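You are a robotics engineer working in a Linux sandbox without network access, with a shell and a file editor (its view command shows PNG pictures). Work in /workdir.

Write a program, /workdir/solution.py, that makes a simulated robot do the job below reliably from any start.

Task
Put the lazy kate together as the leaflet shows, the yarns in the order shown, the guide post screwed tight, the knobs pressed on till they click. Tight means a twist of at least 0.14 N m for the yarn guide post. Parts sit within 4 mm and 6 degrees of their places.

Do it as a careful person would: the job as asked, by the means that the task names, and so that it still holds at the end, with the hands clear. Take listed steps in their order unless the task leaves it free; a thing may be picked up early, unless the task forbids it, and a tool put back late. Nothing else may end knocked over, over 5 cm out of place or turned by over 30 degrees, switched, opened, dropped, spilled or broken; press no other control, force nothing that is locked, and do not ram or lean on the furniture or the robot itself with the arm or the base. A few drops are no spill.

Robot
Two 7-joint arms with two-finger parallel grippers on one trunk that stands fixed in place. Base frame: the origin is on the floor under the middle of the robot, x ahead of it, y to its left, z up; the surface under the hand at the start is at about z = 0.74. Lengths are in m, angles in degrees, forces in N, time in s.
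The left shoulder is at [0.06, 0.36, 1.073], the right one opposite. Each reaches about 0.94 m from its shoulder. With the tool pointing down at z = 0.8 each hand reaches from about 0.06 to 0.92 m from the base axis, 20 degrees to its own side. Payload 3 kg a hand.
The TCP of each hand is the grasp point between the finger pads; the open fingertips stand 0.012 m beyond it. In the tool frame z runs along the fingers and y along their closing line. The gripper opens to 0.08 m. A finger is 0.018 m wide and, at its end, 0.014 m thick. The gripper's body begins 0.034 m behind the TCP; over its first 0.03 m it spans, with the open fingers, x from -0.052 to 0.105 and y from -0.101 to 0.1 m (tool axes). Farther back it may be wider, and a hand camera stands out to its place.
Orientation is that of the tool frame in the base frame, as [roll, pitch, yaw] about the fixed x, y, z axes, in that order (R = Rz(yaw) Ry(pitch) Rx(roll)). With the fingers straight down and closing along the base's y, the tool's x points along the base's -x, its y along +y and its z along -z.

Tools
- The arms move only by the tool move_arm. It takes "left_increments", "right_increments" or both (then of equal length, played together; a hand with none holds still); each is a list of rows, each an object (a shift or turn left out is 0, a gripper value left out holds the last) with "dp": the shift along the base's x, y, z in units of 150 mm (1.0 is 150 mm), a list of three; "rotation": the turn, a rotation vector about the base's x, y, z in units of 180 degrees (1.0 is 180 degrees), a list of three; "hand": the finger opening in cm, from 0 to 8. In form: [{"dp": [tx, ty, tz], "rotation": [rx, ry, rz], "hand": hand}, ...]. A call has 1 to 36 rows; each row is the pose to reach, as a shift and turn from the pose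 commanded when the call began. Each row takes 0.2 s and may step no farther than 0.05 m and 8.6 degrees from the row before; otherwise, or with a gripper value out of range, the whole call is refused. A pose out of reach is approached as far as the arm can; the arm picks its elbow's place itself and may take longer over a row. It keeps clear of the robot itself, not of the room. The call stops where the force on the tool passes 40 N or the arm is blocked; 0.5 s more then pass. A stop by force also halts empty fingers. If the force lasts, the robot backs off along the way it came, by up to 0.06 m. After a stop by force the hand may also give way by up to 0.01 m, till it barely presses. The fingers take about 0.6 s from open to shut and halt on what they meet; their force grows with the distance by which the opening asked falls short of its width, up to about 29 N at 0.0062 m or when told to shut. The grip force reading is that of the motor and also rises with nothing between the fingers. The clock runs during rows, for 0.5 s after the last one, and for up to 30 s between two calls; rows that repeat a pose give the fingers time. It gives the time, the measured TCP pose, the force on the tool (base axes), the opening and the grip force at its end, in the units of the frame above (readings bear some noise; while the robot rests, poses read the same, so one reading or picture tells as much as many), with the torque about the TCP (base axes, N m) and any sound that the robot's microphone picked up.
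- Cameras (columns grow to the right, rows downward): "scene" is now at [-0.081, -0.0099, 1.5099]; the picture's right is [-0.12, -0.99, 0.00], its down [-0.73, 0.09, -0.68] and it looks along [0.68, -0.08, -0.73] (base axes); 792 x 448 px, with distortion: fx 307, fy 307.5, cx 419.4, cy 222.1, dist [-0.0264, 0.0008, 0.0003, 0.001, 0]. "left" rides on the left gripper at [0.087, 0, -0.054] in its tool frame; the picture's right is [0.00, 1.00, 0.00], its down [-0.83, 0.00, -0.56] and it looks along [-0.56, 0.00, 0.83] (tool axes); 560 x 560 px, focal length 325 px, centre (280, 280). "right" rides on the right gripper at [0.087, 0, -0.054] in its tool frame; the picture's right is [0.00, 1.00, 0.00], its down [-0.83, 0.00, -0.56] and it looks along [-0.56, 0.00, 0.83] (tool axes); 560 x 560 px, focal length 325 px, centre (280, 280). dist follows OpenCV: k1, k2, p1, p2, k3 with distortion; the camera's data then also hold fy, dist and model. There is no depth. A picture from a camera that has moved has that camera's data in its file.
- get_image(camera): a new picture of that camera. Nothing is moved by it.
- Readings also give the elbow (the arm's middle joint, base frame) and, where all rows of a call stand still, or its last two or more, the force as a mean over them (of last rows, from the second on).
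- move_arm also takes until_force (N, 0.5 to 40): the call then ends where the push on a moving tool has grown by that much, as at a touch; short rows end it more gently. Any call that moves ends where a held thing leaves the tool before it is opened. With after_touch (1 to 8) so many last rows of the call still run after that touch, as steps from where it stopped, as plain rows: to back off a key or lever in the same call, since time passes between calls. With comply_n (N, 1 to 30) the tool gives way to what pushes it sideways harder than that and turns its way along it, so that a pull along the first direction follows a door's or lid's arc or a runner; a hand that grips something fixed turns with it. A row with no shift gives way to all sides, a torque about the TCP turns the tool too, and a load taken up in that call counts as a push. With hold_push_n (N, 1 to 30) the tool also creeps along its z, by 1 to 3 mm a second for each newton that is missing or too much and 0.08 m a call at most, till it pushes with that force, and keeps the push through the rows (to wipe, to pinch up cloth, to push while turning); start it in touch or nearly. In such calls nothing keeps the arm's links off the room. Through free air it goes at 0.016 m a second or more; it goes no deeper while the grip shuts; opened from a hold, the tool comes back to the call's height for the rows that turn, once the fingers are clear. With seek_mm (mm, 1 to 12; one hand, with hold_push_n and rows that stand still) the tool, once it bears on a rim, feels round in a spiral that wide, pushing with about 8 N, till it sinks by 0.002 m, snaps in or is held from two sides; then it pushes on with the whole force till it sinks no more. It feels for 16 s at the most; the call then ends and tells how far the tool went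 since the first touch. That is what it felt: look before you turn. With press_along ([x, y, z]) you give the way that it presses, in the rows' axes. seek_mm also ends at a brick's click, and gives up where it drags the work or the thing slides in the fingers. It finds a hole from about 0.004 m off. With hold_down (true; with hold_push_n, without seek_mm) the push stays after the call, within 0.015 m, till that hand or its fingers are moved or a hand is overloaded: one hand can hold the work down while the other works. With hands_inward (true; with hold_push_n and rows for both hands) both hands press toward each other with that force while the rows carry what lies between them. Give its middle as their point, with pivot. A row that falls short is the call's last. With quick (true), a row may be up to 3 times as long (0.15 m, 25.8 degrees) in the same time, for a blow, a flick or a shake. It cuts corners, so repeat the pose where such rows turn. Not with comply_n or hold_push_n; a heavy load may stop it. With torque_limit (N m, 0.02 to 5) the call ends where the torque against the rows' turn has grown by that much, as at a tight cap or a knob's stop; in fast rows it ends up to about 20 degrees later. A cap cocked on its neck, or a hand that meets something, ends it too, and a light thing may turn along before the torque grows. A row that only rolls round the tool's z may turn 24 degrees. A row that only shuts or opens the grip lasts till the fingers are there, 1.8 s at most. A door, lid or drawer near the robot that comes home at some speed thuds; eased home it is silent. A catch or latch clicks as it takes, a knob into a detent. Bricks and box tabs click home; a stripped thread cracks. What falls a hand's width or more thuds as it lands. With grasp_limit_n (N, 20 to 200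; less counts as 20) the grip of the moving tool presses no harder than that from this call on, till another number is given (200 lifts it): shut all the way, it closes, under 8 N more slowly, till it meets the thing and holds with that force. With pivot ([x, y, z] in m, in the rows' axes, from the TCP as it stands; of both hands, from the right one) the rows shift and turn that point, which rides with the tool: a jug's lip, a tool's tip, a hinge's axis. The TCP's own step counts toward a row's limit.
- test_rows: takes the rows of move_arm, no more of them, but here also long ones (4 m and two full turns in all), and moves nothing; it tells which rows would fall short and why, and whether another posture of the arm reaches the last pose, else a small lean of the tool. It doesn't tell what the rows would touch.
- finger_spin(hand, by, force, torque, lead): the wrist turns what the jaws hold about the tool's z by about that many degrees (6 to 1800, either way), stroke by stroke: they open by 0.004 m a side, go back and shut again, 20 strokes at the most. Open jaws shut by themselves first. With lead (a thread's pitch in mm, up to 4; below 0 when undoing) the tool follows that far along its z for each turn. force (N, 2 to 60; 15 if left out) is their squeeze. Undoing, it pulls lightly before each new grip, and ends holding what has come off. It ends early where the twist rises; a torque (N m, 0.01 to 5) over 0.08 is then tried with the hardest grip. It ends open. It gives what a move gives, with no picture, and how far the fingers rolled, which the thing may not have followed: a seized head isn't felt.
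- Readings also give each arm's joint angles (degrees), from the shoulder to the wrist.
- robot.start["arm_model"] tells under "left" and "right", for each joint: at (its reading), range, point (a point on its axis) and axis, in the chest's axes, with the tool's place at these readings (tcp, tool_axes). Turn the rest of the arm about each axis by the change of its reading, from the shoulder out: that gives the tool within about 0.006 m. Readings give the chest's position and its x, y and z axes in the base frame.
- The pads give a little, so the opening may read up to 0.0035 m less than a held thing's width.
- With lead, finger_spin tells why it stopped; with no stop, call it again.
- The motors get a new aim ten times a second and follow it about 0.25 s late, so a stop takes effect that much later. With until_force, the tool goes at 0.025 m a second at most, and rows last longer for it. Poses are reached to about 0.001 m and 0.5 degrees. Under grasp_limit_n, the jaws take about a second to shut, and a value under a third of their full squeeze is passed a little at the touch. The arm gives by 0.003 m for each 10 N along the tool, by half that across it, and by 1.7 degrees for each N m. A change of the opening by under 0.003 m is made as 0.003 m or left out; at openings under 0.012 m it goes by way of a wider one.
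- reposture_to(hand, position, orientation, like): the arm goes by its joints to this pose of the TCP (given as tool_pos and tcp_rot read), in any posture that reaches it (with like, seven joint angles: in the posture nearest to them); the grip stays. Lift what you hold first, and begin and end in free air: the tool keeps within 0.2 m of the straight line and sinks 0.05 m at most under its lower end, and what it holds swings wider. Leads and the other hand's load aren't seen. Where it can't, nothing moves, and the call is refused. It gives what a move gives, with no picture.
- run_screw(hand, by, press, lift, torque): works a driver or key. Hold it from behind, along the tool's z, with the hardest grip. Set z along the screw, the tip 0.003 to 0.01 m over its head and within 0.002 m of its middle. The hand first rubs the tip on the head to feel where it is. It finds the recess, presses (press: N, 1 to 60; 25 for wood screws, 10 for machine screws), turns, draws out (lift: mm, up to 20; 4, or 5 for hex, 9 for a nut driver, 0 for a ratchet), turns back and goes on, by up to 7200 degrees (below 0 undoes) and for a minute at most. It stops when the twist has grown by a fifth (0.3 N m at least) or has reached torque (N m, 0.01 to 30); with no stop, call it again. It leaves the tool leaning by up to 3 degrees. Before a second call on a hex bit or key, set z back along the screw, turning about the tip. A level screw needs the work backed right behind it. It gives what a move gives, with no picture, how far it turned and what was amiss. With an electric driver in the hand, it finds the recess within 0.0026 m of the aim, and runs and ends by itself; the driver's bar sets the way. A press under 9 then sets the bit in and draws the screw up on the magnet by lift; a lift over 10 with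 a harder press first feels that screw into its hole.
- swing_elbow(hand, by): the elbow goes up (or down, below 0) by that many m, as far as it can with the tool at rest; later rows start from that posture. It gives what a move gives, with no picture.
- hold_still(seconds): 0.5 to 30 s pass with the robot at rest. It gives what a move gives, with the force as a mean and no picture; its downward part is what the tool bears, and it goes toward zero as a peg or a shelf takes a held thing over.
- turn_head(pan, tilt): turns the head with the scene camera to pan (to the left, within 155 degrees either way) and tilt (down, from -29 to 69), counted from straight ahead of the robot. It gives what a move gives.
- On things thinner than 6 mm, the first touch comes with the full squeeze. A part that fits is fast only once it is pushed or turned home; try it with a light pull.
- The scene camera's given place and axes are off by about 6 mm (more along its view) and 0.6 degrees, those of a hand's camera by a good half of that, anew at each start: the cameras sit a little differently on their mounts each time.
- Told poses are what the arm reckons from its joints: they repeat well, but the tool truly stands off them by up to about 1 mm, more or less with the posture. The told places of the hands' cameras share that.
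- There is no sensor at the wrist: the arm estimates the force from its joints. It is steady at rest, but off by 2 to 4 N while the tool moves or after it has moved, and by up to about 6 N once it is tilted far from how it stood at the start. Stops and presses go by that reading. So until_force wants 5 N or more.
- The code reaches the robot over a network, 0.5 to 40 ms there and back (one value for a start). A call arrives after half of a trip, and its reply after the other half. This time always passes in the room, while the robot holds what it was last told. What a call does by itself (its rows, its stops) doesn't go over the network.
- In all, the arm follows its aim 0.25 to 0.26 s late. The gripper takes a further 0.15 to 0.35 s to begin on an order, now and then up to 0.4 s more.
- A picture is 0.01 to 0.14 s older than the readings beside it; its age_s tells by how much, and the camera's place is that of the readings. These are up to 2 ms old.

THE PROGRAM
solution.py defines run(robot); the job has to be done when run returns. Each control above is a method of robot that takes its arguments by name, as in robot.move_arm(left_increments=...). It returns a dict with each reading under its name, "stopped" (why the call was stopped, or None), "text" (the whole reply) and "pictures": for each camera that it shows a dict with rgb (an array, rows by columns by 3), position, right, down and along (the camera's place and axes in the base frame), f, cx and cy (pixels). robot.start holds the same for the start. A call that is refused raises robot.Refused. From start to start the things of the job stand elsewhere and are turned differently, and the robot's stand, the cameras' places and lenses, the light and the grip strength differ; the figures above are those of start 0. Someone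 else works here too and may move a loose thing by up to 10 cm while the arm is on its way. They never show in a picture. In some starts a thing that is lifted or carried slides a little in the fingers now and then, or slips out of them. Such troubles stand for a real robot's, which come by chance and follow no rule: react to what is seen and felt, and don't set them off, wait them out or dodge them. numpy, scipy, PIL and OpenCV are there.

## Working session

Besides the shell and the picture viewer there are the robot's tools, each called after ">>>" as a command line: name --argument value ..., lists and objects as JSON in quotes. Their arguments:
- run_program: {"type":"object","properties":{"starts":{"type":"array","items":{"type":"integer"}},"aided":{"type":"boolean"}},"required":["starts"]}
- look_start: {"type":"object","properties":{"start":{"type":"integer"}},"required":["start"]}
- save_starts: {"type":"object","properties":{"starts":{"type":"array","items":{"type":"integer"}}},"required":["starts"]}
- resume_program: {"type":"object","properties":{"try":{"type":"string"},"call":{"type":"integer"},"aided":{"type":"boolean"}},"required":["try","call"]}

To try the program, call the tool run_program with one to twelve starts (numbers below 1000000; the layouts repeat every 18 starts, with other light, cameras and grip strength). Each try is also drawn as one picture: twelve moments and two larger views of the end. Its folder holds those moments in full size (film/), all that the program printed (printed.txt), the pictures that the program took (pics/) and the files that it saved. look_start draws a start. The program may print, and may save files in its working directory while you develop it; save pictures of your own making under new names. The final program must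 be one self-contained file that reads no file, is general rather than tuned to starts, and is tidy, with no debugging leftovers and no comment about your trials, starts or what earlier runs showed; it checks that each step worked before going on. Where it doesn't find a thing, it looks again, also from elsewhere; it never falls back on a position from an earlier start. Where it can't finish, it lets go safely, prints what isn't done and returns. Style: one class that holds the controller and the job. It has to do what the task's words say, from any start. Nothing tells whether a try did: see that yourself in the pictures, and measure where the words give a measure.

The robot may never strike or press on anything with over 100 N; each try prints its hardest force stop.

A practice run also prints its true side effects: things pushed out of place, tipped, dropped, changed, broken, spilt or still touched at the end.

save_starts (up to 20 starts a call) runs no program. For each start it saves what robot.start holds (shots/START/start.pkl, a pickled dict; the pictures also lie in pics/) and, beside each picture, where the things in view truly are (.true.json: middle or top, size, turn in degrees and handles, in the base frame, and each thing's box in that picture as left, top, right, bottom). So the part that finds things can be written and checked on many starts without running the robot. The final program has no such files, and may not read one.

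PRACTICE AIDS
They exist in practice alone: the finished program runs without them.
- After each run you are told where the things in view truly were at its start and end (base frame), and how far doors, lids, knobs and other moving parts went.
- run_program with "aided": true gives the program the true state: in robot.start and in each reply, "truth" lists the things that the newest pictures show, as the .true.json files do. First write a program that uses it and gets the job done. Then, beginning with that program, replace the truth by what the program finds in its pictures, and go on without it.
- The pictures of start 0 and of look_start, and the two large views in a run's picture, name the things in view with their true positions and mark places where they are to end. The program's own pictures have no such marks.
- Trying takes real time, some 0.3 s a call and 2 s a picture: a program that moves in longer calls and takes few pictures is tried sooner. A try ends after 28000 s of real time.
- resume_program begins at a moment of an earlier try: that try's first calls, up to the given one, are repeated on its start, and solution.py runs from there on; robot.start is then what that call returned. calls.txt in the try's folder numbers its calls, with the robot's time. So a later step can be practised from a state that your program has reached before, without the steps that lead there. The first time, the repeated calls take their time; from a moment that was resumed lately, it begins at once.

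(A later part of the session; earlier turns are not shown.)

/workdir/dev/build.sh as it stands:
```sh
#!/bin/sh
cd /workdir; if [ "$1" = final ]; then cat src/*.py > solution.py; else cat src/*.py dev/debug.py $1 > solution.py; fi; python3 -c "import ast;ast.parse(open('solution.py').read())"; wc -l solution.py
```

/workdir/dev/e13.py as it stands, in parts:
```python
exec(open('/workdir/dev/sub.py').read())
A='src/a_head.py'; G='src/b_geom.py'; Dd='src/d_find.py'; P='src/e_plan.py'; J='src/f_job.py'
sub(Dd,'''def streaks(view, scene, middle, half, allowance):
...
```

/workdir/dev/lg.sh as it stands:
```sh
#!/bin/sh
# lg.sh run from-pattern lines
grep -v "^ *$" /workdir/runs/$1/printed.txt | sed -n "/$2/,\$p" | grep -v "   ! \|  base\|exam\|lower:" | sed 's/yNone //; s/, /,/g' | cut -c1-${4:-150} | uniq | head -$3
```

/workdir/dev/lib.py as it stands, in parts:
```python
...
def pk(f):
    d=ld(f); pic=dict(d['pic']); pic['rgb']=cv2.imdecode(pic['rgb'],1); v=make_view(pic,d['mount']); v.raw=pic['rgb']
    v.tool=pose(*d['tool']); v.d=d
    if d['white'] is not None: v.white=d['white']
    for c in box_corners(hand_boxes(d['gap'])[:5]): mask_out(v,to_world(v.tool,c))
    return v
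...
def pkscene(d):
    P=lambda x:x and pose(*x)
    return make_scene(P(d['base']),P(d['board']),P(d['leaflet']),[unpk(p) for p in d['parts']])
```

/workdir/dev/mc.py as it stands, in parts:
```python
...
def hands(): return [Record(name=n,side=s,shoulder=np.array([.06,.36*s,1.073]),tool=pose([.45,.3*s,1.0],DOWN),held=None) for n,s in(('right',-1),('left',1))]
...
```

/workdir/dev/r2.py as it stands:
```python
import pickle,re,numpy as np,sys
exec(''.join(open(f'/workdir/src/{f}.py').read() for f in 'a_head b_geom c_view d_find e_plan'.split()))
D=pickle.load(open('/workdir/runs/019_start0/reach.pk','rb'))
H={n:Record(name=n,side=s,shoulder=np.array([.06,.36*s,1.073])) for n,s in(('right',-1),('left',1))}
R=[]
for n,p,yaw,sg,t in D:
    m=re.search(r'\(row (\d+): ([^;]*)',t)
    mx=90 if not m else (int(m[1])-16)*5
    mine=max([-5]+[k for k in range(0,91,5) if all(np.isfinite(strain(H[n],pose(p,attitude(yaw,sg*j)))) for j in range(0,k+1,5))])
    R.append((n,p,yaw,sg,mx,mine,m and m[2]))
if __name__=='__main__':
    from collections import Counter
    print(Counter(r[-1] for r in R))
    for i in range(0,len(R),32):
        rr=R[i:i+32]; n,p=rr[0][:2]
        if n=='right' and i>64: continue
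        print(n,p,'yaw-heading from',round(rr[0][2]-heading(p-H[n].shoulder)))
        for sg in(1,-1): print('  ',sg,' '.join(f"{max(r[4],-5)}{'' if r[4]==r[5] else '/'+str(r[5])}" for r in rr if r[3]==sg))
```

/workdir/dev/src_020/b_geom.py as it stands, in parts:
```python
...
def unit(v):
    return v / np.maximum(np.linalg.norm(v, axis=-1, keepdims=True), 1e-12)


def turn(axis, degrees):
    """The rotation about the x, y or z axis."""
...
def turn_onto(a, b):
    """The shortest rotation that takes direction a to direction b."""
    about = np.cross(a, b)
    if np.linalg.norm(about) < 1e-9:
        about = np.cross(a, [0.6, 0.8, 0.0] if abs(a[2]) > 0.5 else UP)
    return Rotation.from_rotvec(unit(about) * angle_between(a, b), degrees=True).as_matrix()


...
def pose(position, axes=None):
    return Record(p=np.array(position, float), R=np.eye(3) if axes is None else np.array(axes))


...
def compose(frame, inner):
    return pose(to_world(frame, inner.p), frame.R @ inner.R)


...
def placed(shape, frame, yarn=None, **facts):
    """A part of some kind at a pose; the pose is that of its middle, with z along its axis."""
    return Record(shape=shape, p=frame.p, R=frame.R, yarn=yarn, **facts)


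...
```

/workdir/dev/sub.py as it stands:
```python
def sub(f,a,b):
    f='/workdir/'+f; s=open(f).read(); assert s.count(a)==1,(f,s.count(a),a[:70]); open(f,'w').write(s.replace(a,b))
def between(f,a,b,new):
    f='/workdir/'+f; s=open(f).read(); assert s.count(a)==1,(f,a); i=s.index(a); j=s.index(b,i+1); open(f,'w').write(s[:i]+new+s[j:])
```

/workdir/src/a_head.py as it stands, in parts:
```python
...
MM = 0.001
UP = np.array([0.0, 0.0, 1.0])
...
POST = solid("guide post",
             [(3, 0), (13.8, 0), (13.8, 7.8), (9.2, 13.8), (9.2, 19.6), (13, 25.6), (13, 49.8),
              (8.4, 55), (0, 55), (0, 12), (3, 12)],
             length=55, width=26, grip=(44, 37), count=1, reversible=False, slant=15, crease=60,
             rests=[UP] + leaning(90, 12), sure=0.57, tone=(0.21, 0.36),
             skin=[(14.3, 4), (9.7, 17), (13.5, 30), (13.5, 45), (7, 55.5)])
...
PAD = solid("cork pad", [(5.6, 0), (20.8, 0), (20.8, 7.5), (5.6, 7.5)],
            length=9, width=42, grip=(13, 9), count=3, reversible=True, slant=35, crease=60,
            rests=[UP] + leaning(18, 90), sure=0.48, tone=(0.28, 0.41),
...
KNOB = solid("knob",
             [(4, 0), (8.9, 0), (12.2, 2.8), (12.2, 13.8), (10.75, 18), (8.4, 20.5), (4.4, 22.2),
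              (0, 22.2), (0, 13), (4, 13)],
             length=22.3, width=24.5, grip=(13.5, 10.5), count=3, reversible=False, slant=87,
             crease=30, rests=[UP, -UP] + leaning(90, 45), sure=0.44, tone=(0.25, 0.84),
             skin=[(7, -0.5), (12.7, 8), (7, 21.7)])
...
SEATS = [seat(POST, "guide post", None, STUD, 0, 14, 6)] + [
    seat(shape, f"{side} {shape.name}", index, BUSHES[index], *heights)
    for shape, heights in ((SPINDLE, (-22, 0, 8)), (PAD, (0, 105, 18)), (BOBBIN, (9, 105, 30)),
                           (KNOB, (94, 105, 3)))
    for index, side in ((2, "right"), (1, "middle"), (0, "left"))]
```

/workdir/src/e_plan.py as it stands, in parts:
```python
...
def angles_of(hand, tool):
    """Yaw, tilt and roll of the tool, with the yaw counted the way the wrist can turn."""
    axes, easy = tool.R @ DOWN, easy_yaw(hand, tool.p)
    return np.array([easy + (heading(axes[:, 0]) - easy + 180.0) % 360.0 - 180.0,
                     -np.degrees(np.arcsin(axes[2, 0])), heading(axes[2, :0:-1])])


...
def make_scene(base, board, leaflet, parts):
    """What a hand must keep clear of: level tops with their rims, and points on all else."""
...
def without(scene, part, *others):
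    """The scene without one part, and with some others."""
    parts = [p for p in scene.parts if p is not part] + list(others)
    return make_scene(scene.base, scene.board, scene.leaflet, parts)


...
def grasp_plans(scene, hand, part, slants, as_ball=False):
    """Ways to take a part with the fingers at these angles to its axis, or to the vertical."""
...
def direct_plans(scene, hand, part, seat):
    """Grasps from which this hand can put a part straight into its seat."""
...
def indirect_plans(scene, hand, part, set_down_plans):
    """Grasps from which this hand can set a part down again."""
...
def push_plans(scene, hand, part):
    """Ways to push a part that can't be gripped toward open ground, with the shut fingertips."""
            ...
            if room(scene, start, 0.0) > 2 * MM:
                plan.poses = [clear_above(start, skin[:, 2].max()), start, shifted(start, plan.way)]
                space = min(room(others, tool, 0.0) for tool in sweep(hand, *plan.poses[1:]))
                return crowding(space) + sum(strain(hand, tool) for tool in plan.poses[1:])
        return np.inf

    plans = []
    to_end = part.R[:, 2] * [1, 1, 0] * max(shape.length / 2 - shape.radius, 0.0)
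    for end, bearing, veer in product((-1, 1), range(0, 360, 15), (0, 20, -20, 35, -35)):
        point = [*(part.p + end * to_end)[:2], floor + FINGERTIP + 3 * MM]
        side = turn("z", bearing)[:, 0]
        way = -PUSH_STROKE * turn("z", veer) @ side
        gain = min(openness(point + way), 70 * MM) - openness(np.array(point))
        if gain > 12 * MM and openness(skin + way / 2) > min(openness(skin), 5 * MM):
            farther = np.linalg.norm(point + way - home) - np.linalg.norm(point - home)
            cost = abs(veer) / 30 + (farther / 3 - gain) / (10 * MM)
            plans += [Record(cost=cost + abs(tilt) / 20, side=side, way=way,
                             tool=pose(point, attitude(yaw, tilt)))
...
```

```bash
cd /workdir && sed -i 's/length=9, width=42, grip=(13, 9)/length=9, width=42, grip=(13.7, 9)/' src/a_head.py && cat dev/drops.py && python3 dev/drops.py 014 015 017 021 2>&1 | cut -c1-170 | head -40; echo; cat dev/bf2.py; cat dev/mc.py; ls runs | sed 's/_start.*//' | uniq -c | tr '\n' ' '
```

```text
import sys,glob,re,numpy as np
for f in sorted(g for a in sys.argv[1:] for g in glob.glob(f'/workdir/runs/{a}_*/printed.txt')):
    L=open(f).read().split('\n'); b=[l for l in L if '] base [' in l]; b=np.array(eval(re.search(r'base (\[.*?\])',b[0])[1])); out=[]
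    for i,l in enumerate(L):
        m=re.search(r'LOST (\D+) (\[.*?\])',l)
        if m:
            t=[re.search(r'(\[[^|]*?\]) T (\d+)',x) for x in L[i:i+8] if 'TRUTH moved' in x and m[1].split()[0] in x]
            r=lambda s:'%d,%d,%d'%tuple((np.array(eval(s))-b)*1000)
            out.append(f"{m[1].split()[-1][:4]} {r(m[2])}>"+(f"{r(t[0][1])} T{t[0][2]}" if t else '?'))
    if out: print(f.split('/')[3][:3]+'_'+f.split('start')[1].split('/')[0],'x%.2f'%b[0],' | '.join(out))
014_10 x0.57 spin 91,158,108>91,158,26 T0 | spin 91,158,108>?
014_8 x0.57 spin 101,161,114>149,194,-25 T90 | spin 101,161,114>?
015_10 x0.57 spin 98,176,183>96,175,26 T0 | spin 87,173,183>87,172,26 T0 | spin 41,78,182>113,94,-15 T107
015_17 x0.58 spin 5,-75,189>5,-75,62 T0 | spin 70,101,188>147,98,-25 T90
015_4 x0.57 spin 75,25,137>165,15,-28 T90 | spin 49,-2,186>47,67,1 T90
015_8 x0.57 spin 105,180,188>103,177,32 T0 | spin 107,253,187>107,252,58 T0 | spin 113,327,139>?
017_109 x0.62 post -35,-376,102>-35,-366,-16 T91 | pad 171,276,27>? | bobb 126,-369,216>125,-375,11 T0
017_114 x0.57 knob 90,50,156>97,73,-21 T0
017_115 x0.68 knob -66,-56,139>-189,-46,-24 T180
017_118 x0.57 post -124,-333,19>-134,-316,-22 T92
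017_121 x0.57 bobb 87,-210,138>90,-213,10 T0
017_123 x0.67 knob 40,180,170>-17,186,-11 T90
017_125 x0.57 knob 56,220,158>79,213,-18 T90
021_11 x0.57 spin 2,-98,137>1,-99,59 T0

exec(open('/workdir/dev/bf.py').read().split("\nif __name__")[0])
for run,shape,near,k in [('020_start1',KNOB,(.811,.032),10),('020_start7',KNOB,(.781,.028),12),('020_start3',KNOB,(.623,-.207),10),('020_start5',KNOB,(.606,-.19),10),('020_start17',POST,(.49,-.10),0)]:
    v,sc=case(run); part=min([p for p in sc.parts if p.shape is shape],key=lambda p:np.linalg.norm(p.p[:2]-near)); t0=time.time()
    print(run,solve(without(sc,part),part,SEATS[k]),round(time.time()-t0))
exec(open('/workdir/dev/lib.py').read())
import time
def world(rng,nseat):
    b=np.array([rng.choice([.575,.575,.625,.675]),rng.choice([-.12,-.07,-.02,.03]),.7775]); base=pose(b); board=pose(b+[.02,0,-.0295])
    leaf=pose([b[0]+.295,b[1]+rng.uniform(-.03,.03),.874],turn('y',-60))
    return base,board,leaf,[placed(s.shape,compose(base,pose(s.middle))) for s in SEATS[:nseat]]
def hands(): return [Record(name=n,side=s,shoulder=np.array([.06,.36*s,1.073]),tool=pose([.45,.3*s,1.0],DOWN),held=None) for n,s in(('right',-1),('left',1))]
def drop(rng,shape,sc,axis):
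    while 1:
        p=sc.base.p+[rng.uniform(-.2,.2),rng.uniform(-.3,.35),0]; p[2]=floor_under(sc.slabs,p)+drop_of(shape,axis)
        part=placed(shape,pose(p,turn_onto(UP,axis))); S=surface(part)
        if (S[:,2]<floor_under(sc.slabs,S)-.002).any() or np.linalg.norm(S[:,None]-sc.points,axis=2).min()<.004 or (to_local(sc.leaflet,S)[:,2]<0).any() and abs(p[1]-sc.leaflet.p[1])<.21: continue
        if any(q.shape is BOBBIN and np.linalg.norm((q.p-p)[:2])<.03+shape.radius for q in sc.parts): continue
        ends=to_world(part,np.outer([-.3,.3],UP*shape.length))
        if abs(axis[2])<.5 and np.ptp(floor_under(sc.slabs,ends))>.002: continue
        return part
def solve(sc0,part,seat):
    steps=[]; H=hands()
    for k in range(4):
        sc=without(sc0,None,part)
        d=[(p.cost,p,h) for h in H for p in islice(direct_plans(sc,h,part,seat),1)]
        if d: c,p,h=min(d,key=lambda x:x[0]); return steps+[f'D{slant_of(p.held):.0f}({c:.0f})']
        st=lambda s,hh,held:staging_plans(s,H,hh,held,seat)
        d=[(p.cost,p,h) for h in H for p in islice(indirect_plans(sc,h,part,st),1)]
        if not d:
            q=[p for h in H for p in islice(push_plans(sc,h,part),1)]
            if not q: return steps+['FAIL']
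            q=min(q,key=lambda p:p.cost); return steps+[f'PUSH{((q.poses[1].p-part.p)*1000).round()[:2]}{(q.way*1000).round()[:2]}','FAIL']
        c,p,h=min(d,key=lambda x:x[0]); q=next(st(sc0,h,p.held)); steps.append(f'{slant_of(p.held):.0f}{"b" if abs(p.held.R[1,2])>.2 else ""}>{q.lean}'); part=q.after
    return steps+['LOOP']
if __name__=='__main__':
    kind,tilt,seed,n=sys.argv[1],float(sys.argv[2]),int(sys.argv[3]),int(sys.argv[4]); shape=KINDS[kind]; out=[]
    for i in range(seed,seed+n):
        rng=np.random.default_rng(i); k=rng.choice([j for j,s in enumerate(SEATS) if s.shape is shape]); sc=make_scene(*world(rng,k))
        a=rng.uniform(0,360); part=drop(rng,shape,sc,turn('z',a)@turn('y',tilt)@UP); t0=time.time(); r=solve(sc,part,SEATS[k])
        if r[-1] in('FAIL','LOOP'): print(i,SEATS[k].name,'base',sc.base.p[:2],'rel',((part.p-sc.base.p)*1000).round(),'az',round(a),r,'%.0fs'%(time.time()-t0),flush=True)
        else: out.append(' '.join(r)+(f' {time.time()-t0:.0f}s' if time.time()-t0>25 else ''))
    print(kind,tilt,len(out),'of',n,'; '.join(out))
      1 002       1 003       1 004       1 005       1 006       1 007       1 008       1 009      12 010       1 011       1 012      12 013       3 014       4 015       3 016      12 017       1 018       1 019      10 020       4 021 
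```

```bash
cd /workdir && python3 dev/drops.py 018 019 020 2>&1 | sed 's/ | /\n      /g' | grep "knob\|^0" | sed 's/\(^0[0-9_]* x[0-9.]*\).*/\1/' | cut -c1-100 | paste -sd' ' | sed 's/ \(0[0-9][0-9]_\)/\n\1/g; s/  */ /g'; cat dev/bf.py | head -20; cat dev/show.py
```

```text
exec(open('/workdir/dev/mc.py').read().split("if __name__")[0])
exec("if 1:\n"+"\n".join(" "+l for l in open('/workdir/dev/r2.py').read().split("if __name__")[0].split('\n')[2:])+"\n import re") if 0 else None
def case(run):
    f=sorted(glob.glob(f'/workdir/runs/{run}/v*.pk'))[-1]; v=pk(f); sc=pkscene(v.d); return v,sc
if __name__=='__main__':
  for run,shape,near in [('020_start1',KNOB,(.811,.032)),('020_start7',KNOB,(.781,.028)),('020_start3',KNOB,(.623,-.207)),('020_start5',KNOB,(.606,-.19)),('020_start17',POST,(.49,-.10))]:
    v,sc=case(run); part=min([p for p in sc.parts if p.shape is shape],key=lambda p:np.linalg.norm(p.p[:2]-near)); print(run,part.p.round(3),part.R[:,2].round(2),'leaflet',sc.leaflet.p.round(3))
    sc=without(sc,part); H=hands(); out=[]
    for yaw,tilt,roll,dx,dz in product(range(0,360,10),range(-70,71,10),(0,-15,15,-30,30),(0,-6,6),(0,5)):
        A=attitude(yaw,tilt,roll); tool=pose(part.p+A@[dx*MM,0,-dz*MM]+2*MM*UP,A); st=min(stretch(h,tool) for h in H)
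        if st>.722: continue
        r=room(sc,tool,shape.width+8*MM)
        if r>-.0015: out.append((abs(tilt)/30+abs(roll)/10+abs(dx)/4+dz/4+max(st-.705,0)*100+(r<0),yaw,tilt,roll,dx,dz,round(st,3),round(r*1000,1)))
    print(len(out),[o[1:] for o in sorted(out)[:6]])
exec(open('/workdir/dev/lib.py').read())
# show.py size run:pic[:x,y,z,half] ...
S=int(sys.argv[1]); ims=[]
for a in sys.argv[2:]:
    p=a.split(':'); v=pk(glob.glob(f'/workdir/runs/*{p[0]}')[-1]+f'/v{int(p[1]):03d}.pk'); im=v.raw
    if len(p)>2:
        q=list(map(float,p[2].split(','))); c=project(v,np.array(q[:3])); s=S/(2*q[3]); im=cv2.warpAffine(im,np.array([[s,0,S/2-s*c[0]],[0,s,S/2-s*c[1]]]),(S,S),flags=cv2.INTER_CUBIC)
    else: im=cv2.resize(im,(S,S),interpolation=cv2.INTER_AREA)
    ims.append(txt(im.copy(),':'.join(p[:2])))
sheet(ims,max(1,1280//S))
```

```bash
cd /workdir && python3 dev/drops.py 020 2>&1 | python3 -c "
import sys
for l in sys.stdin:
    h=' '.join(l.split()[:2]); print(h,' | '.join(x.strip()[5:] for x in l[len(h):].split('|') if 'knob' in x))"; cat dev/lib.py
```

```text
020_0 x0.67 -66,48,140>-80,48,-15 T90 | -6,28,143>-107,24,-15 T90 | 81,396,106>?
020_1 x0.62 81,77,180>188,56,-21 T107
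020_11 x0.57 
020_13 x0.58 -98,46,141>-99,46,-15 T0 | -100,46,141>? | 105,382,123>?
020_15 x0.67 94,382,122>? | 48,-14,157>269,-130,-24 T87
020_17 x0.58 
020_3 x0.62 9,-17,164>2,-37,19 T128
020_5 x0.62 -19,-69,137>-17,-68,10 T0
020_7 x0.68 -88,-43,147>-88,-43,-10 T0 | -11,-18,148>-71,-70,19 T0 | 47,101,147>102,95,-9 T90
020_9 x0.57 -105,-8,141>-172,-44,-26 T0 | -10,86,160>-63,73,11 T0 | -30,149,138>-28,148,11 T0
import pickle,glob,sys,os,json
src=''.join(open(f).read() for f in sorted(glob.glob('/workdir/src/*.py')))
exec(compile(src,'solution','exec'))
from PIL import Image
KINDS=dict(post=POST,spindle=SPINDLE,pad=PAD,bobbin=BOBBIN,knob=KNOB)
ST=[0,1,2,3,5,6,9,11,12,13,14,16]
def D(s): return f'/workdir/runs/010_start{s}/'
def ld(f): return pickle.load(open(f,'rb'))
def mounts(s): return ld(D(s)+'mount.pk')
def vw(f,mount):
    d=ld(f); v=make_view(d['pic'],mount); v.raw=d['pic']['rgb']; v.last=d['last']; return v
def draw(view,edges_of,ps,size=200,half=None,col=(0,255,0)):
    pts,_=edges_of(to_local(ps,view.camera.p)); pts=to_world(ps,pts); uv=project(view,pts)
    c=(uv.max(0)+uv.min(0))/2; half=half or (uv.max(0)-uv.min(0)).max()*0.65
    s=size/(2*half); M=np.array([[s,0,size/2-s*c[0]],[0,s,size/2-s*c[1]]])
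    im=cv2.warpAffine(view.raw,M,(size,size),flags=cv2.INTER_CUBIC)
    for q,ok in zip(uv@M[:,:2].T+M[:,2],in_sight(view,pts)):
        if ok: cv2.circle(im,(int(round(q[0]*4)),int(round(q[1]*4))),2,col,-1,cv2.LINE_8,2)
    return im
def txt(im,t,y=12): cv2.putText(im,t,(2,y),0,0.38,(255,255,255),1,cv2.LINE_AA); return im
def sheet(ims,cols,out='/workdir/dev/o.png'):
    h=max(i.shape[0] for i in ims); w=max(i.shape[1] for i in ims)
    M=np.zeros((-(-len(ims)//cols)*h,cols*w,3),np.uint8)
    for i,a in enumerate(ims): M[i//cols*h:i//cols*h+a.shape[0],i%cols*w:i%cols*w+a.shape[1]]=a
    Image.fromarray(M).save(out)
def vwm(f,M):
    d=ld(f); h=d.get('hand') or ('left' if '_left' in f else 'right'); v=vw(f,M[h]); l=v.last
    v.tool=pose(l[h+'_tool_pos'],Rotation.from_euler('xyz',l[h+'_tcp_rot'],degrees=True).as_matrix())
    for c in box_corners(hand_boxes(l[h+'_finger_gap'])[:5]): mask_out(v,to_world(v.tool,c))
    return v
NAME={'steel':'spindle','cork':'pad','end':'knob','yarn':'post','red':'bobbin','blue':'bobbin','white':'bobbin'}
def truth_pose(t,b):
    c=np.array(t['centre']); k=NAME[t['name'].split()[0]]; tl=np.radians(t['tilt'])
    if k=='post': a=t['yaw']-90
    elif t['tilt']==90: a=t.get('ax',0)
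    else:
        d=c[:2]-b[:2]-[0.02,0]; a=(0 if d[0]>0 else 180) if abs(d[0])-0.155>abs(d[1])-0.4 else (90 if d[1]>0 else -90)
    ax=np.array([np.sin(tl)*np.cos(np.radians(a)),np.sin(tl)*np.sin(np.radians(a)),np.cos(tl)])
    return k,pose(c-(ax*0.010 if k=="post" else 0),turn_onto(UP,ax))
def near_sets(s):
    al=ld(D(s)+'all.pkl'); b=np.array([t for t in al if 'base' in t['name']][0]['centre']); M=mounts(s)
    for h,sg in(('right',-1),('left',1)):
        parts=[t for t in al if not any(w in t['name'] for w in('base','board','leaflet')) and (t['centre'][1]-b[1]>0.03)==(sg>0)]
        for i,t in enumerate(parts):
            f=D(s)+f"near_{h}_{t['name'].split()[0]}_{i}_"
            if os.path.exists(f+'a.pkl'): yield (t,)+truth_pose(t,b)+([f+'a.pkl',f+'b.pkl'],M)
def scene(s):
    al=ld(D(s)+'all.pkl'); b=np.array([t for t in al if 'base' in t['name']][0]['centre'])
    base=pose([b[0],b[1],.7775]); board=pose([b[0]+.02,b[1],.748])
    slabs=[(board,BOARD_HALF),(base,BASE_HALF),(pose(to_world(board,RACK_SLOTS[1])),RACK_HALF)]
    parts=[truth_pose(t,b)+(t,) for t in al if not any(w in t['name'] for w in('base','board','leaflet'))]
    M=mounts(s); W={}
    for h in ('left','right'):
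        v=vwm(D(s)+f'sur_{h}_1.pkl',M); g=level_grid(board.p,BOARD_HALF,.748,.005).reshape(-1,3); g=g[in_sight(v,g)&(floor_under(slabs,g)<.75)]
        W[h]=np.median(tone_at(v,g),0)
    def V(n):
        v=vwm(n if '/' in n else D(s)+n+'.pkl',M); v.white=W['left' if '_left' in n else 'right']; return v
    return Record(base=base,board=board,slabs=slabs,parts=parts,V=V,al=al,b=b)
def pk(f):
    d=ld(f); pic=dict(d['pic']); pic['rgb']=cv2.imdecode(pic['rgb'],1); v=make_view(pic,d['mount']); v.raw=pic['rgb']
    v.tool=pose(*d['tool']); v.d=d
    if d['white'] is not None: v.white=d['white']
    for c in box_corners(hand_boxes(d['gap'])[:5]): mask_out(v,to_world(v.tool,c))
    return v
SH={s.name:s for s in KINDS.values()}
def unpk(p): return p and placed(SH[p['shape']],pose(p['p'],p['R']),p['yarn'])
def pkscene(d):
    P=lambda x:x and pose(*x)
    return make_scene(P(d['base']),P(d['board']),P(d['leaflet']),[unpk(p) for p in d['parts']])
```

```bash
cd /workdir && cat > dev/undo.py <<'E'
exec(open('/workdir/dev/mc.py').read().split("if __name__")[0])
def can(sc,part):
    H=hands(); s=without(sc,None,part)
    for h in H:
        if any(grasp_plans(s,h,part,[0,10,-10,20,-20,30,-30,-44,46,62])) or any(grasp_plans(s,h,part,(0,12,-12,24,-24),as_ball=True)): return 'G'
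    for h in H:
        if any(push_plans(s,h,part)): return 'P'
    return '.'
base=pose([.625,-.07,.7775]); board=pose(base.p+[.02,0,-.0295]); leaf=pose([.92,-.07,.874],turn('y',-60))
def sc(skip): return make_scene(base,board,leaf,[placed(s.shape,compose(base,pose(s.middle))) for s in SEATS[:10] if s.name not in skip])
SC=[sc(()),sc(('right bobbin',)),sc(('middle bobbin',)),sc(('right bobbin','middle bobbin')),sc(('right bobbin','right cork pad','right spindle')),sc(('middle bobbin','middle cork pad','middle spindle'))]
for x in (62,47,32,17,2,-13,-28,-43,-58):
    row=[]
    for y in (0,-15,-30,-47,-65,-80,-95,-120,-140):
        p=base.p+np.array([x,y,11.2])*MM; part=placed(KNOB,pose(p))
        if min(np.hypot(x-22,y-b) for b in (0,-95))<39 or np.hypot(x+48,y)<27: row.append('      '); continue
        r=can(SC[0],part); row.append((r+(''.join(can(s,part) for s in SC[1:]) if r=='.' else '')).ljust(6))
    print(f'{x:4d}',' '.join(row),flush=True)
E
time python3 dev/undo.py
```

```text
  62 ..GG.G ..GGGG G      G      G      .G.GG. .G.GG. G      G     
Still running in the background as job /tmp/bash_jobs.1000/d74d0d4e00d2 (pid 7540).
```

```bash
cd /workdir; cat /tmp/bash_jobs.1000/d74d0d4e00d2/stdout; cat /tmp/bash_jobs.1000/d74d0d4e00d2/stderr; cat /tmp/bash_jobs.1000/d74d0d4e00d2/rc 2>/dev/null; ps aux | grep undo.py | head -3
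```

```text
  62 ..GG.G ..GGGG G      G      G      .G.GG. .G.GG. G      G     
  47               ....GG ...GGG ....G.                      G     
  32                      ....G.                             G     
agent     7566  0.0  0.0   4320  2600 ?        S    22:27   0:00 grep undo.py
```

```bash
cd /workdir && cat /tmp/bash_jobs.1000/d74d0d4e00d2/stdout; kill -- -$(cat /tmp/bash_jobs.1000/d74d0d4e00d2/pid)
cat > dev/prof.py <<'E'
exec(open('/workdir/dev/mc.py').read().split("if __name__")[0])
base=pose([.625,-.07,.7775]); board=pose(base.p+[.02,0,-.0295]); leaf=pose([.92,-.07,.874],turn('y',-60))
part=placed(KNOB,pose(base.p+np.array([17,-47,11.2])*MM))
s=make_scene(base,board,leaf,[placed(s.shape,compose(base,pose(s.middle))) for s in SEATS[:10]]+[part]); h=hands()[0]
for n,f in dict(direct=lambda:direct_plans(s,h,part,SEATS[10]),ind=lambda:indirect_plans(s,h,part,lambda *a:iter(())),push=lambda:push_plans(s,h,part)).items():
    t=time.time(); print(n,any(f()),round(time.time()-t,1))
print(len(s.points))
E
timeout 500 python3 dev/prof.py
```

```text
  62 ..GG.G ..GGGG G      G      G      .G.GG. .G.GG. G      G     
  47               ....GG ...GGG ....G.                      G     
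  32                      ....G.                             G     
  17                      ....G.                             G     
direct False 0.5
ind False 0.4
push False 13.6
3908
```

```bash
cd /workdir && python3 - <<'E'
exec(open('dev/sub.py').read())
sub('src/e_plan.py','''    for end, bearing, veer in product((-1, 1), range(0, 360, 15), (0, 20, -20, 35, -35)):
''','''    ends = (-1, 1) if np.linalg.norm(to_end) > MM else (0,)
    for end, bearing, veer in product(ends, range(0, 360, 15), (0, 20, -20, 35, -35)):
''')
E
dev/lg.sh 020_start17 CHAOS 14 170; tail -3 runs/020_start17/calls.txt; dev/build.sh; echo 'UPTO=1' > dev/c2.py; dev/build.sh dev/c2.py
```

```text
[111|24] CHAOS drop guide post [0.525,-0.149,0.908]
[114|24] LOST guide post [0.525,-0.149,0.908] gap 0.0
Setback: the guide post has slipped out of the fingers
[121|24]   TRUTH moved yarn guide post [0.475,-0.101,0.764] T 104 yaw -172.0
[133|27]   spot guide post [0.4767,-0.1112,0.7635] ax[-0.09,0.99,-0.1] s0.79/0.86 err[0.8,-0.2,-1.4] T104
[143|29]   refit 2 guide post [0.4762,-0.111,0.7657] ax[-0.06,0.97,-0.24] s0.63/0.75 err[0.6,-0.3,-0.7] T104 lead 0.24
[150|31]   refit 2 cork pad [0.4579,-0.133,0.7522] ax[-0.0,-0.0,1.0] s0.50/0.90 err[0.9,-1.0,0.2] T0 lead 1.50
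[162|32] PICKED cork pad right gap 0.0392
[166|32]   TRUTH moved yarn guide post [0.491,-0.104,0.761] T 91 yaw 9.0
[166|33]   held s0.62 [-1.0,-0.1,9.4] d [0.1,-0.1,-0.4] slant 2.0 (was 0.0) roll 0.3 err[1.0,0.4,-0.2] T0 TRUE[0.1,-0.3,9.2] T0
[172|33] SET DOWN cork pad [0.4602,-0.3034,0.7528] ax[0.0,0.0,1.0] s0.00/0.00 err[1.2,0.6,-28.2] T0
[174|33]   TRUTH moved cork brake pad [0.46,-0.303,0.752] T 0 yaw -92.0
[180|35]   refit 2 guide post [0.4915,-0.1147,0.7616] ax[-0.01,1.0,0.0] s0.48/0.59 err[0.4,-0.7,0.6] T91 lead 0.34
Setback: the guide post can't be got at
191 239.9 s test_rows
192 244.4 s move_arm
193 245.6 s move_arm
2142 solution.py
2143 solution.py
```

```bash
cd /workdir && awk '$2>170 && $2<182' runs/020_start17/calls.txt | paste -sd' '
```

```text
122 170.7 s move_arm 123 172.0 s move_arm 124 172.1 s test_rows 125 174.1 s move_arm 126 174.1 s get_image 127 174.3 s test_rows 128 178.8 s move_arm 129 179.5 s move_arm 130 179.6 s get_image 131 180.4 s test_rows 132 181.3 s move_arm 133 181.4 s get_image 134 181.5 s test_rows
```

>>> resume_program --try "020_start17" --call 123 --aided true

```text
start 17: the program ran to its end; ended at 750 s after 331 calls; force stops 0; side effects: none; picture: runs/022_start17/film.png
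truly, at the start (base frame, m): steel spindle middle [0.685, 0.095, 0.814], turned -90.0 degrees; cork brake pad middle [0.458, -0.131, 0.752], turned -74.0 degrees; red yarn bobbin middle [0.641, -0.463, 0.788], turned -141.0 degrees; steel spindle middle [0.685, 0.15, 0.814], turned -90.0 degrees; cork brake pad middle [0.729, 0.214, 0.752], turned 2.0 degrees; white yarn bobbin middle [0.559, -0.448, 0.788], turned 87.0 degrees; steel spindle middle [0.685, 0.205, 0.814], turned -90.0 degrees; cork brake pad middle [0.467, 0.076, 0.752], turned -109.0 degrees; blue yarn bobbin middle [0.568, -0.335, 0.788], turned 27.0 degrees; end knob middle [0.589, 0.094, 0.759], turned -2.0 degrees; end knob middle [0.734, 0.269, 0.759], turned -82.0 degrees; end knob middle [0.627, 0.266, 0.759], turned 112.0 degrees; yarn guide post middle [0.511, -0.517, 0.761], turned -20.0 degrees; kate base middle [0.575, -0.12, 0.77], turned -90.0 degrees; grey work board middle [0.595, -0.12, 0.757], turned -90.0 degrees; lazy kate leaflet middle [0.884, -0.155, 0.873], turned -91.0 degrees
truly, at the end (base frame, m): steel spindle middle [0.685, 0.095, 0.814], turned -90.0 degrees; cork brake pad middle [0.46, -0.303, 0.752], turned -92.0 degrees; red yarn bobbin middle [0.641, -0.463, 0.788], turned -141.0 degrees; steel spindle middle [0.685, 0.15, 0.814], turned -90.0 degrees; cork brake pad middle [0.729, 0.214, 0.752], turned 2.0 degrees; white yarn bobbin middle [0.559, -0.448, 0.788], turned 87.0 degrees; steel spindle middle [0.685, 0.205, 0.814], turned -90.0 degrees; cork brake pad middle [0.467, 0.076, 0.752], turned -109.0 degrees; blue yarn bobbin middle [0.568, -0.335, 0.788], turned 27.0 degrees; end knob middle [0.589, 0.094, 0.759], turned -2.0 degrees; end knob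 middle [0.734, 0.269, 0.759], turned -82.0 degrees; end knob middle [0.627, 0.266, 0.759], turned 112.0 degrees; yarn guide post middle [0.489, -0.096, 0.761], turned 0.0 degrees
                                                                                                                                                                                                                                                                                                                                                                                                                                                                                                                                                                                                                                                                                                                                                                                                                                                                                                                                                                                                                                                                                                                                                                                                                                                                                                                                                                                                                                                                                                                                                                                                                                                                                                                                                                                                                                                                                                                                                                                                                                                                                                                                                                                                                                                                                                            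                                                                                                        
264:the guide post isn't where it was seen; 367:the guide post had to be pushed clear; 745:Giving up: too many setbacks; 750:Not done: guide post
clock 749.5 pics 66 real 540
```

```bash
cd /workdir && dev/lg.sh 022_start17 "isn't where" 60 190; grep -n "   !" runs/022_start17/printed.txt | cut -c1-220 | head
```

```text
Setback: the guide post isn't where it was seen
[270|24]   spot guide post [0.6885,0.2165,0.7885] ax[0.98,0.0,0.19] s0.58/0.77 err[207.3,320.5,29.4] T91
[329|34]   spot guide post [0.4924,-0.1151,0.7614] ax[-0.03,1.0,0.06] s0.81/0.79 err[1.1,-1.1,1.0] T91
[341|36]   refit 2 guide post [0.4918,-0.115,0.7619] ax[-0.0,1.0,-0.0] s0.67/0.64 err[0.8,-1.0,0.9] T91 lead 0.42
Setback: the guide post had to be pushed clear
[371|36]   TRUTH moved yarn guide post [0.486,-0.125,0.761] T 91 yaw 33.0
[371|37]   spot guide post [0.488,-0.1364,0.7629] ax[-0.15,0.99,-0.01] s0.85/0.85 err[0.5,-1.5,1.8] T91
[382|39]   refit 2 guide post [0.4881,-0.1362,0.7621] ax[-0.15,0.99,-0.0] s0.54/0.68 err[0.6,-1.3,1.1] T91 lead 0.32
Setback: the guide post had to be pushed clear
[408|39]   TRUTH moved yarn guide post [0.488,-0.12,0.761] T 91 yaw 13.0
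[408|40]   spot guide post [0.4896,-0.1306,0.761] ax[-0.11,0.99,0.04] s0.79/0.84 err[0.5,-0.7,0.4] T91
[419|42]   refit 2 guide post [0.4892,-0.1303,0.7619] ax[-0.1,0.99,0.0] s0.55/0.63 err[0.2,-0.4,0.9] T91 lead 0.28
Setback: the guide post had to be pushed clear
[448|42]   TRUTH moved yarn guide post [0.489,-0.096,0.761] T 91 yaw 0.0
[448|43]   spot guide post [0.4867,-0.1071,0.7624] ax[0.3,0.95,-0.01] s0.69/0.70 err[0.7,-1.6,1.3] T91
[460|45]   refit 2 guide post [0.4865,-0.1068,0.7621] ax[0.31,0.95,-0.0] s0.62/0.70 err[0.6,-1.3,1.1] T91 lead 0.29
Setback: the guide post had to be pushed clear
[486|46]   spot guide post [0.4867,-0.1069,0.7622] ax[0.3,0.95,-0.0] s0.68/0.73 err[0.8,-1.4,1.2] T91
[497|48]   refit 2 guide post [0.4864,-0.1066,0.7618] ax[0.3,0.95,-0.0] s0.58/0.71 err[0.4,-1.1,0.8] T91 lead 0.32
Setback: the guide post had to be pushed clear
[523|49]   spot guide post [0.487,-0.1072,0.7624] ax[0.3,0.95,-0.0] s0.69/0.71 err[1.0,-1.6,1.4] T91
[534|51]   refit 2 guide post [0.4865,-0.1067,0.762] ax[0.31,0.95,-0.0] s0.60/0.70 err[0.5,-1.2,1.0] T91 lead 0.29
Setback: the guide post had to be pushed clear
[560|52]   spot guide post [0.487,-0.1069,0.7623] ax[0.3,0.95,-0.01] s0.69/0.72 err[1.0,-1.4,1.2] T91
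[572|54]   refit 2 guide post [0.4865,-0.1067,0.7619] ax[0.31,0.95,-0.0] s0.61/0.71 err[0.6,-1.2,0.9] T91 lead 0.31
Setback: the guide post had to be pushed clear
[598|55]   spot guide post [0.4868,-0.107,0.7624] ax[0.3,0.95,-0.0] s0.67/0.72 err[0.8,-1.5,1.4] T91
[609|57]   refit 2 guide post [0.4867,-0.1067,0.7619] ax[0.3,0.95,-0.0] s0.60/0.72 err[0.8,-1.1,0.9] T91 lead 0.30
Setback: the guide post had to be pushed clear
[635|58]   spot guide post [0.4866,-0.1069,0.7622] ax[0.3,0.95,-0.0] s0.68/0.71 err[0.7,-1.4,1.2] T91
[646|60]   refit 2 guide post [0.4863,-0.1066,0.7618] ax[0.3,0.95,-0.0] s0.55/0.70 err[0.4,-1.1,0.7] T91 lead 0.30
Setback: the guide post had to be pushed clear
[673|61]   spot guide post [0.487,-0.107,0.7622] ax[0.3,0.95,0.0] s0.67/0.73 err[1.0,-1.5,1.2] T91
[684|63]   refit 2 guide post [0.4865,-0.1068,0.762] ax[0.31,0.95,-0.0] s0.59/0.71 err[0.6,-1.2,1.0] T91 lead 0.29
Setback: the guide post had to be pushed clear
[710|64]   spot guide post [0.4868,-0.1072,0.7624] ax[0.3,0.95,-0.0] s0.69/0.73 err[0.8,-1.7,1.3] T91
[722|66]   refit 2 guide post [0.4863,-0.1068,0.7619] ax[0.3,0.95,-0.0] s0.60/0.70 err[0.4,-1.3,0.9] T91 lead 0.31
Setback: the guide post had to be pushed clear
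Giving up: too many setbacks
Not done: guide post
264:the guide post isn't where it was seen; 367:the guide post had to be pushed clear; 745:Giving up: too many setbacks; 750:Not done: guide post
clock 749.5 pics 66 real 540
37:[403|39]    ! ['stopped in row 6 (right hand): the force on the tool changed by as much as was asked; the commanded pose now l'] [0.476, -0.1762, 0.764] F [1.8, -0.9, -0.6] gap 0.0
```

```bash
cd /workdir && cat > dev/pp.py <<'E'
exec(open('/workdir/dev/mc.py').read().split("if __name__")[0])
ims=[]
for n in (37,40,43,46):
    v=pk(f'/workdir/runs/022_start17/v{n:03d}.pk'); v2=pk(f'/workdir/runs/022_start17/v{n-1:03d}.pk'); sc=pkscene(v2.d)
    ims.append(cv2.resize(v2.raw,(400,400)))
E
python3 dev/show.py 400 022_start17:36 022_start17:39 022_start17:45; grep -n "lower: left" runs/022_start17/printed.txt | sed -n 6,20p | cut -c1-140
```

```text
33:[382|38]   lower: left [-0.4, 0.5, -0.3] F [0.6, 2.2, -2.4] att [133.0, 4.0, -0.0] right el25
35:[399|39]   lower: left [-0.1, -0.1, 0.2] F [2.6, 0.8, -0.9] att [0.0, -0.0, 0.0] right el13
36:[401|39]   lower: left [0.5, -0.1, -0.7] F [2.6, 0.1, -1.7] att [-0.0, 0.0, -0.0] right el15
41:[413|40]   lower: left [-0.0, 0.2, -0.4] F [1.4, 0.9, -0.2] att [28.0, 4.0, 0.0] right el17
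42:[419|41]   lower: left [-0.1, 0.2, 0.2] F [2.1, -0.2, -1.8] att [133.0, 4.0, -0.0] right el25
44:[439|42]   lower: left [-0.1, 0.6, -0.3] F [1.1, 1.5, 1.1] att [0.0, 0.0, -0.0] right el13
45:[441|42]   lower: left [0.4, -0.2, 0.3] F [-0.7, 1.0, 0.2] att [-0.0, 0.0, 0.0] right el15
49:[454|43]   lower: left [0.6, 0.3, 0.0] F [1.7, -1.0, -0.3] att [31.0, 4.0, -0.0] right el18
50:[460|44]   lower: left [-0.3, 0.5, -0.6] F [-0.6, 0.7, 0.3] att [121.0, 4.0, -0.0] right el26
52:[476|45]   lower: left [-0.1, -0.0, -0.2] F [1.1, 0.8, -0.9] att [-0.0, 0.0, 0.0] right el17
53:[478|45]   lower: left [0.5, 0.2, 0.4] F [0.8, -0.2, -0.9] att [-0.0, -0.0, 0.0] right el18
56:[491|46]   lower: left [-0.3, -0.1, -0.2] F [1.8, 0.2, 1.1] att [30.0, 4.0, -0.0] right el17
57:[497|47]   lower: left [-0.5, 0.6, 1.1] F [1.1, 0.0, -0.2] att [121.0, 4.0, -0.0] right el24
59:[513|48]   lower: left [0.8, -0.1, -0.1] F [1.2, 1.2, -1.3] att [0.0, -0.0, 0.0] right el16
60:[516|48]   lower: left [-0.2, 0.5, 0.4] F [0.5, -0.3, -2.7] att [0.0, -0.0, 0.0] right el17
```

View /workdir/dev/o.png

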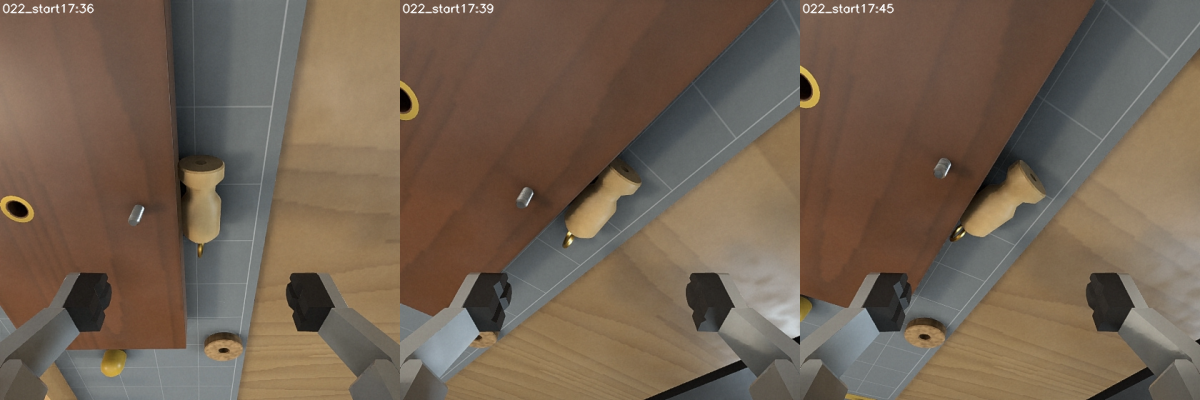

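```bash
cd /workdir && cat > dev/pp.py <<'E'
exec(open('/workdir/dev/mc.py').read().split("if __name__")[0])
for n,(p,ax) in ((36,([0.4918,-0.115,0.7619],[0,1,0])),(39,([0.4881,-0.1362,0.7621],[-.15,.99,0])),(42,([0.4892,-0.1303,0.7619],[-.1,.99,0])),(45,([0.4865,-0.1068,0.7621],[.31,.95,0]))):
    v=pk(f'/workdir/runs/022_start17/v{n:03d}.pk'); sc=pkscene(v.d); old=[q for q in sc.parts if q.shape is POST][0]
    part=placed(POST,pose(p,turn_onto(UP,unit(np.array(ax,float))))); sc=without(sc,old,part); h=hands()[0]
    for q in islice(push_plans(sc,h,part),2): print(n,'start',((q.poses[1].p-part.p)*1000).round(),'way',(q.way*1000).round(),angles_of(h,q.poses[1]).round(),round(q.cost,1))
print(sc.base.p,sc.board.p)
E
python3 dev/pp.py
```

```text
36 start [ 0. 70.  2.] way [-34. -49.   0.] [ 0. -0.  0.] -1.2
36 start [ 0. 70.  2.] way [-34. -49.   0.] [180.  -0.   0.] -0.9
39 start [  2. -60.   1.] way [-34.  49.   0.] [ 0. -0.  0.] -1.7
39 start [  2. -60.   1.] way [-34.  49.   0.] [180.  -0.   0.] -1.0
42 start [  1. -60.   2.] way [-34.  49.   0.] [ 0. -0.  0.] -1.4
42 start [  1. -60.   2.] way [-34.  49.   0.] [180.  -0.   0.] -0.8
45 start [ 4. 72.  1.] way [-34. -49.   0.] [ 0. -0.  0.] -1.5
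45 start [ 4. 72.  1.] way [-34. -49.   0.] [180.  -0.   0.] -1.2
[ 0.57631542 -0.12078187  0.77772661] [ 0.59602288 -0.12183887  0.74859455]
```

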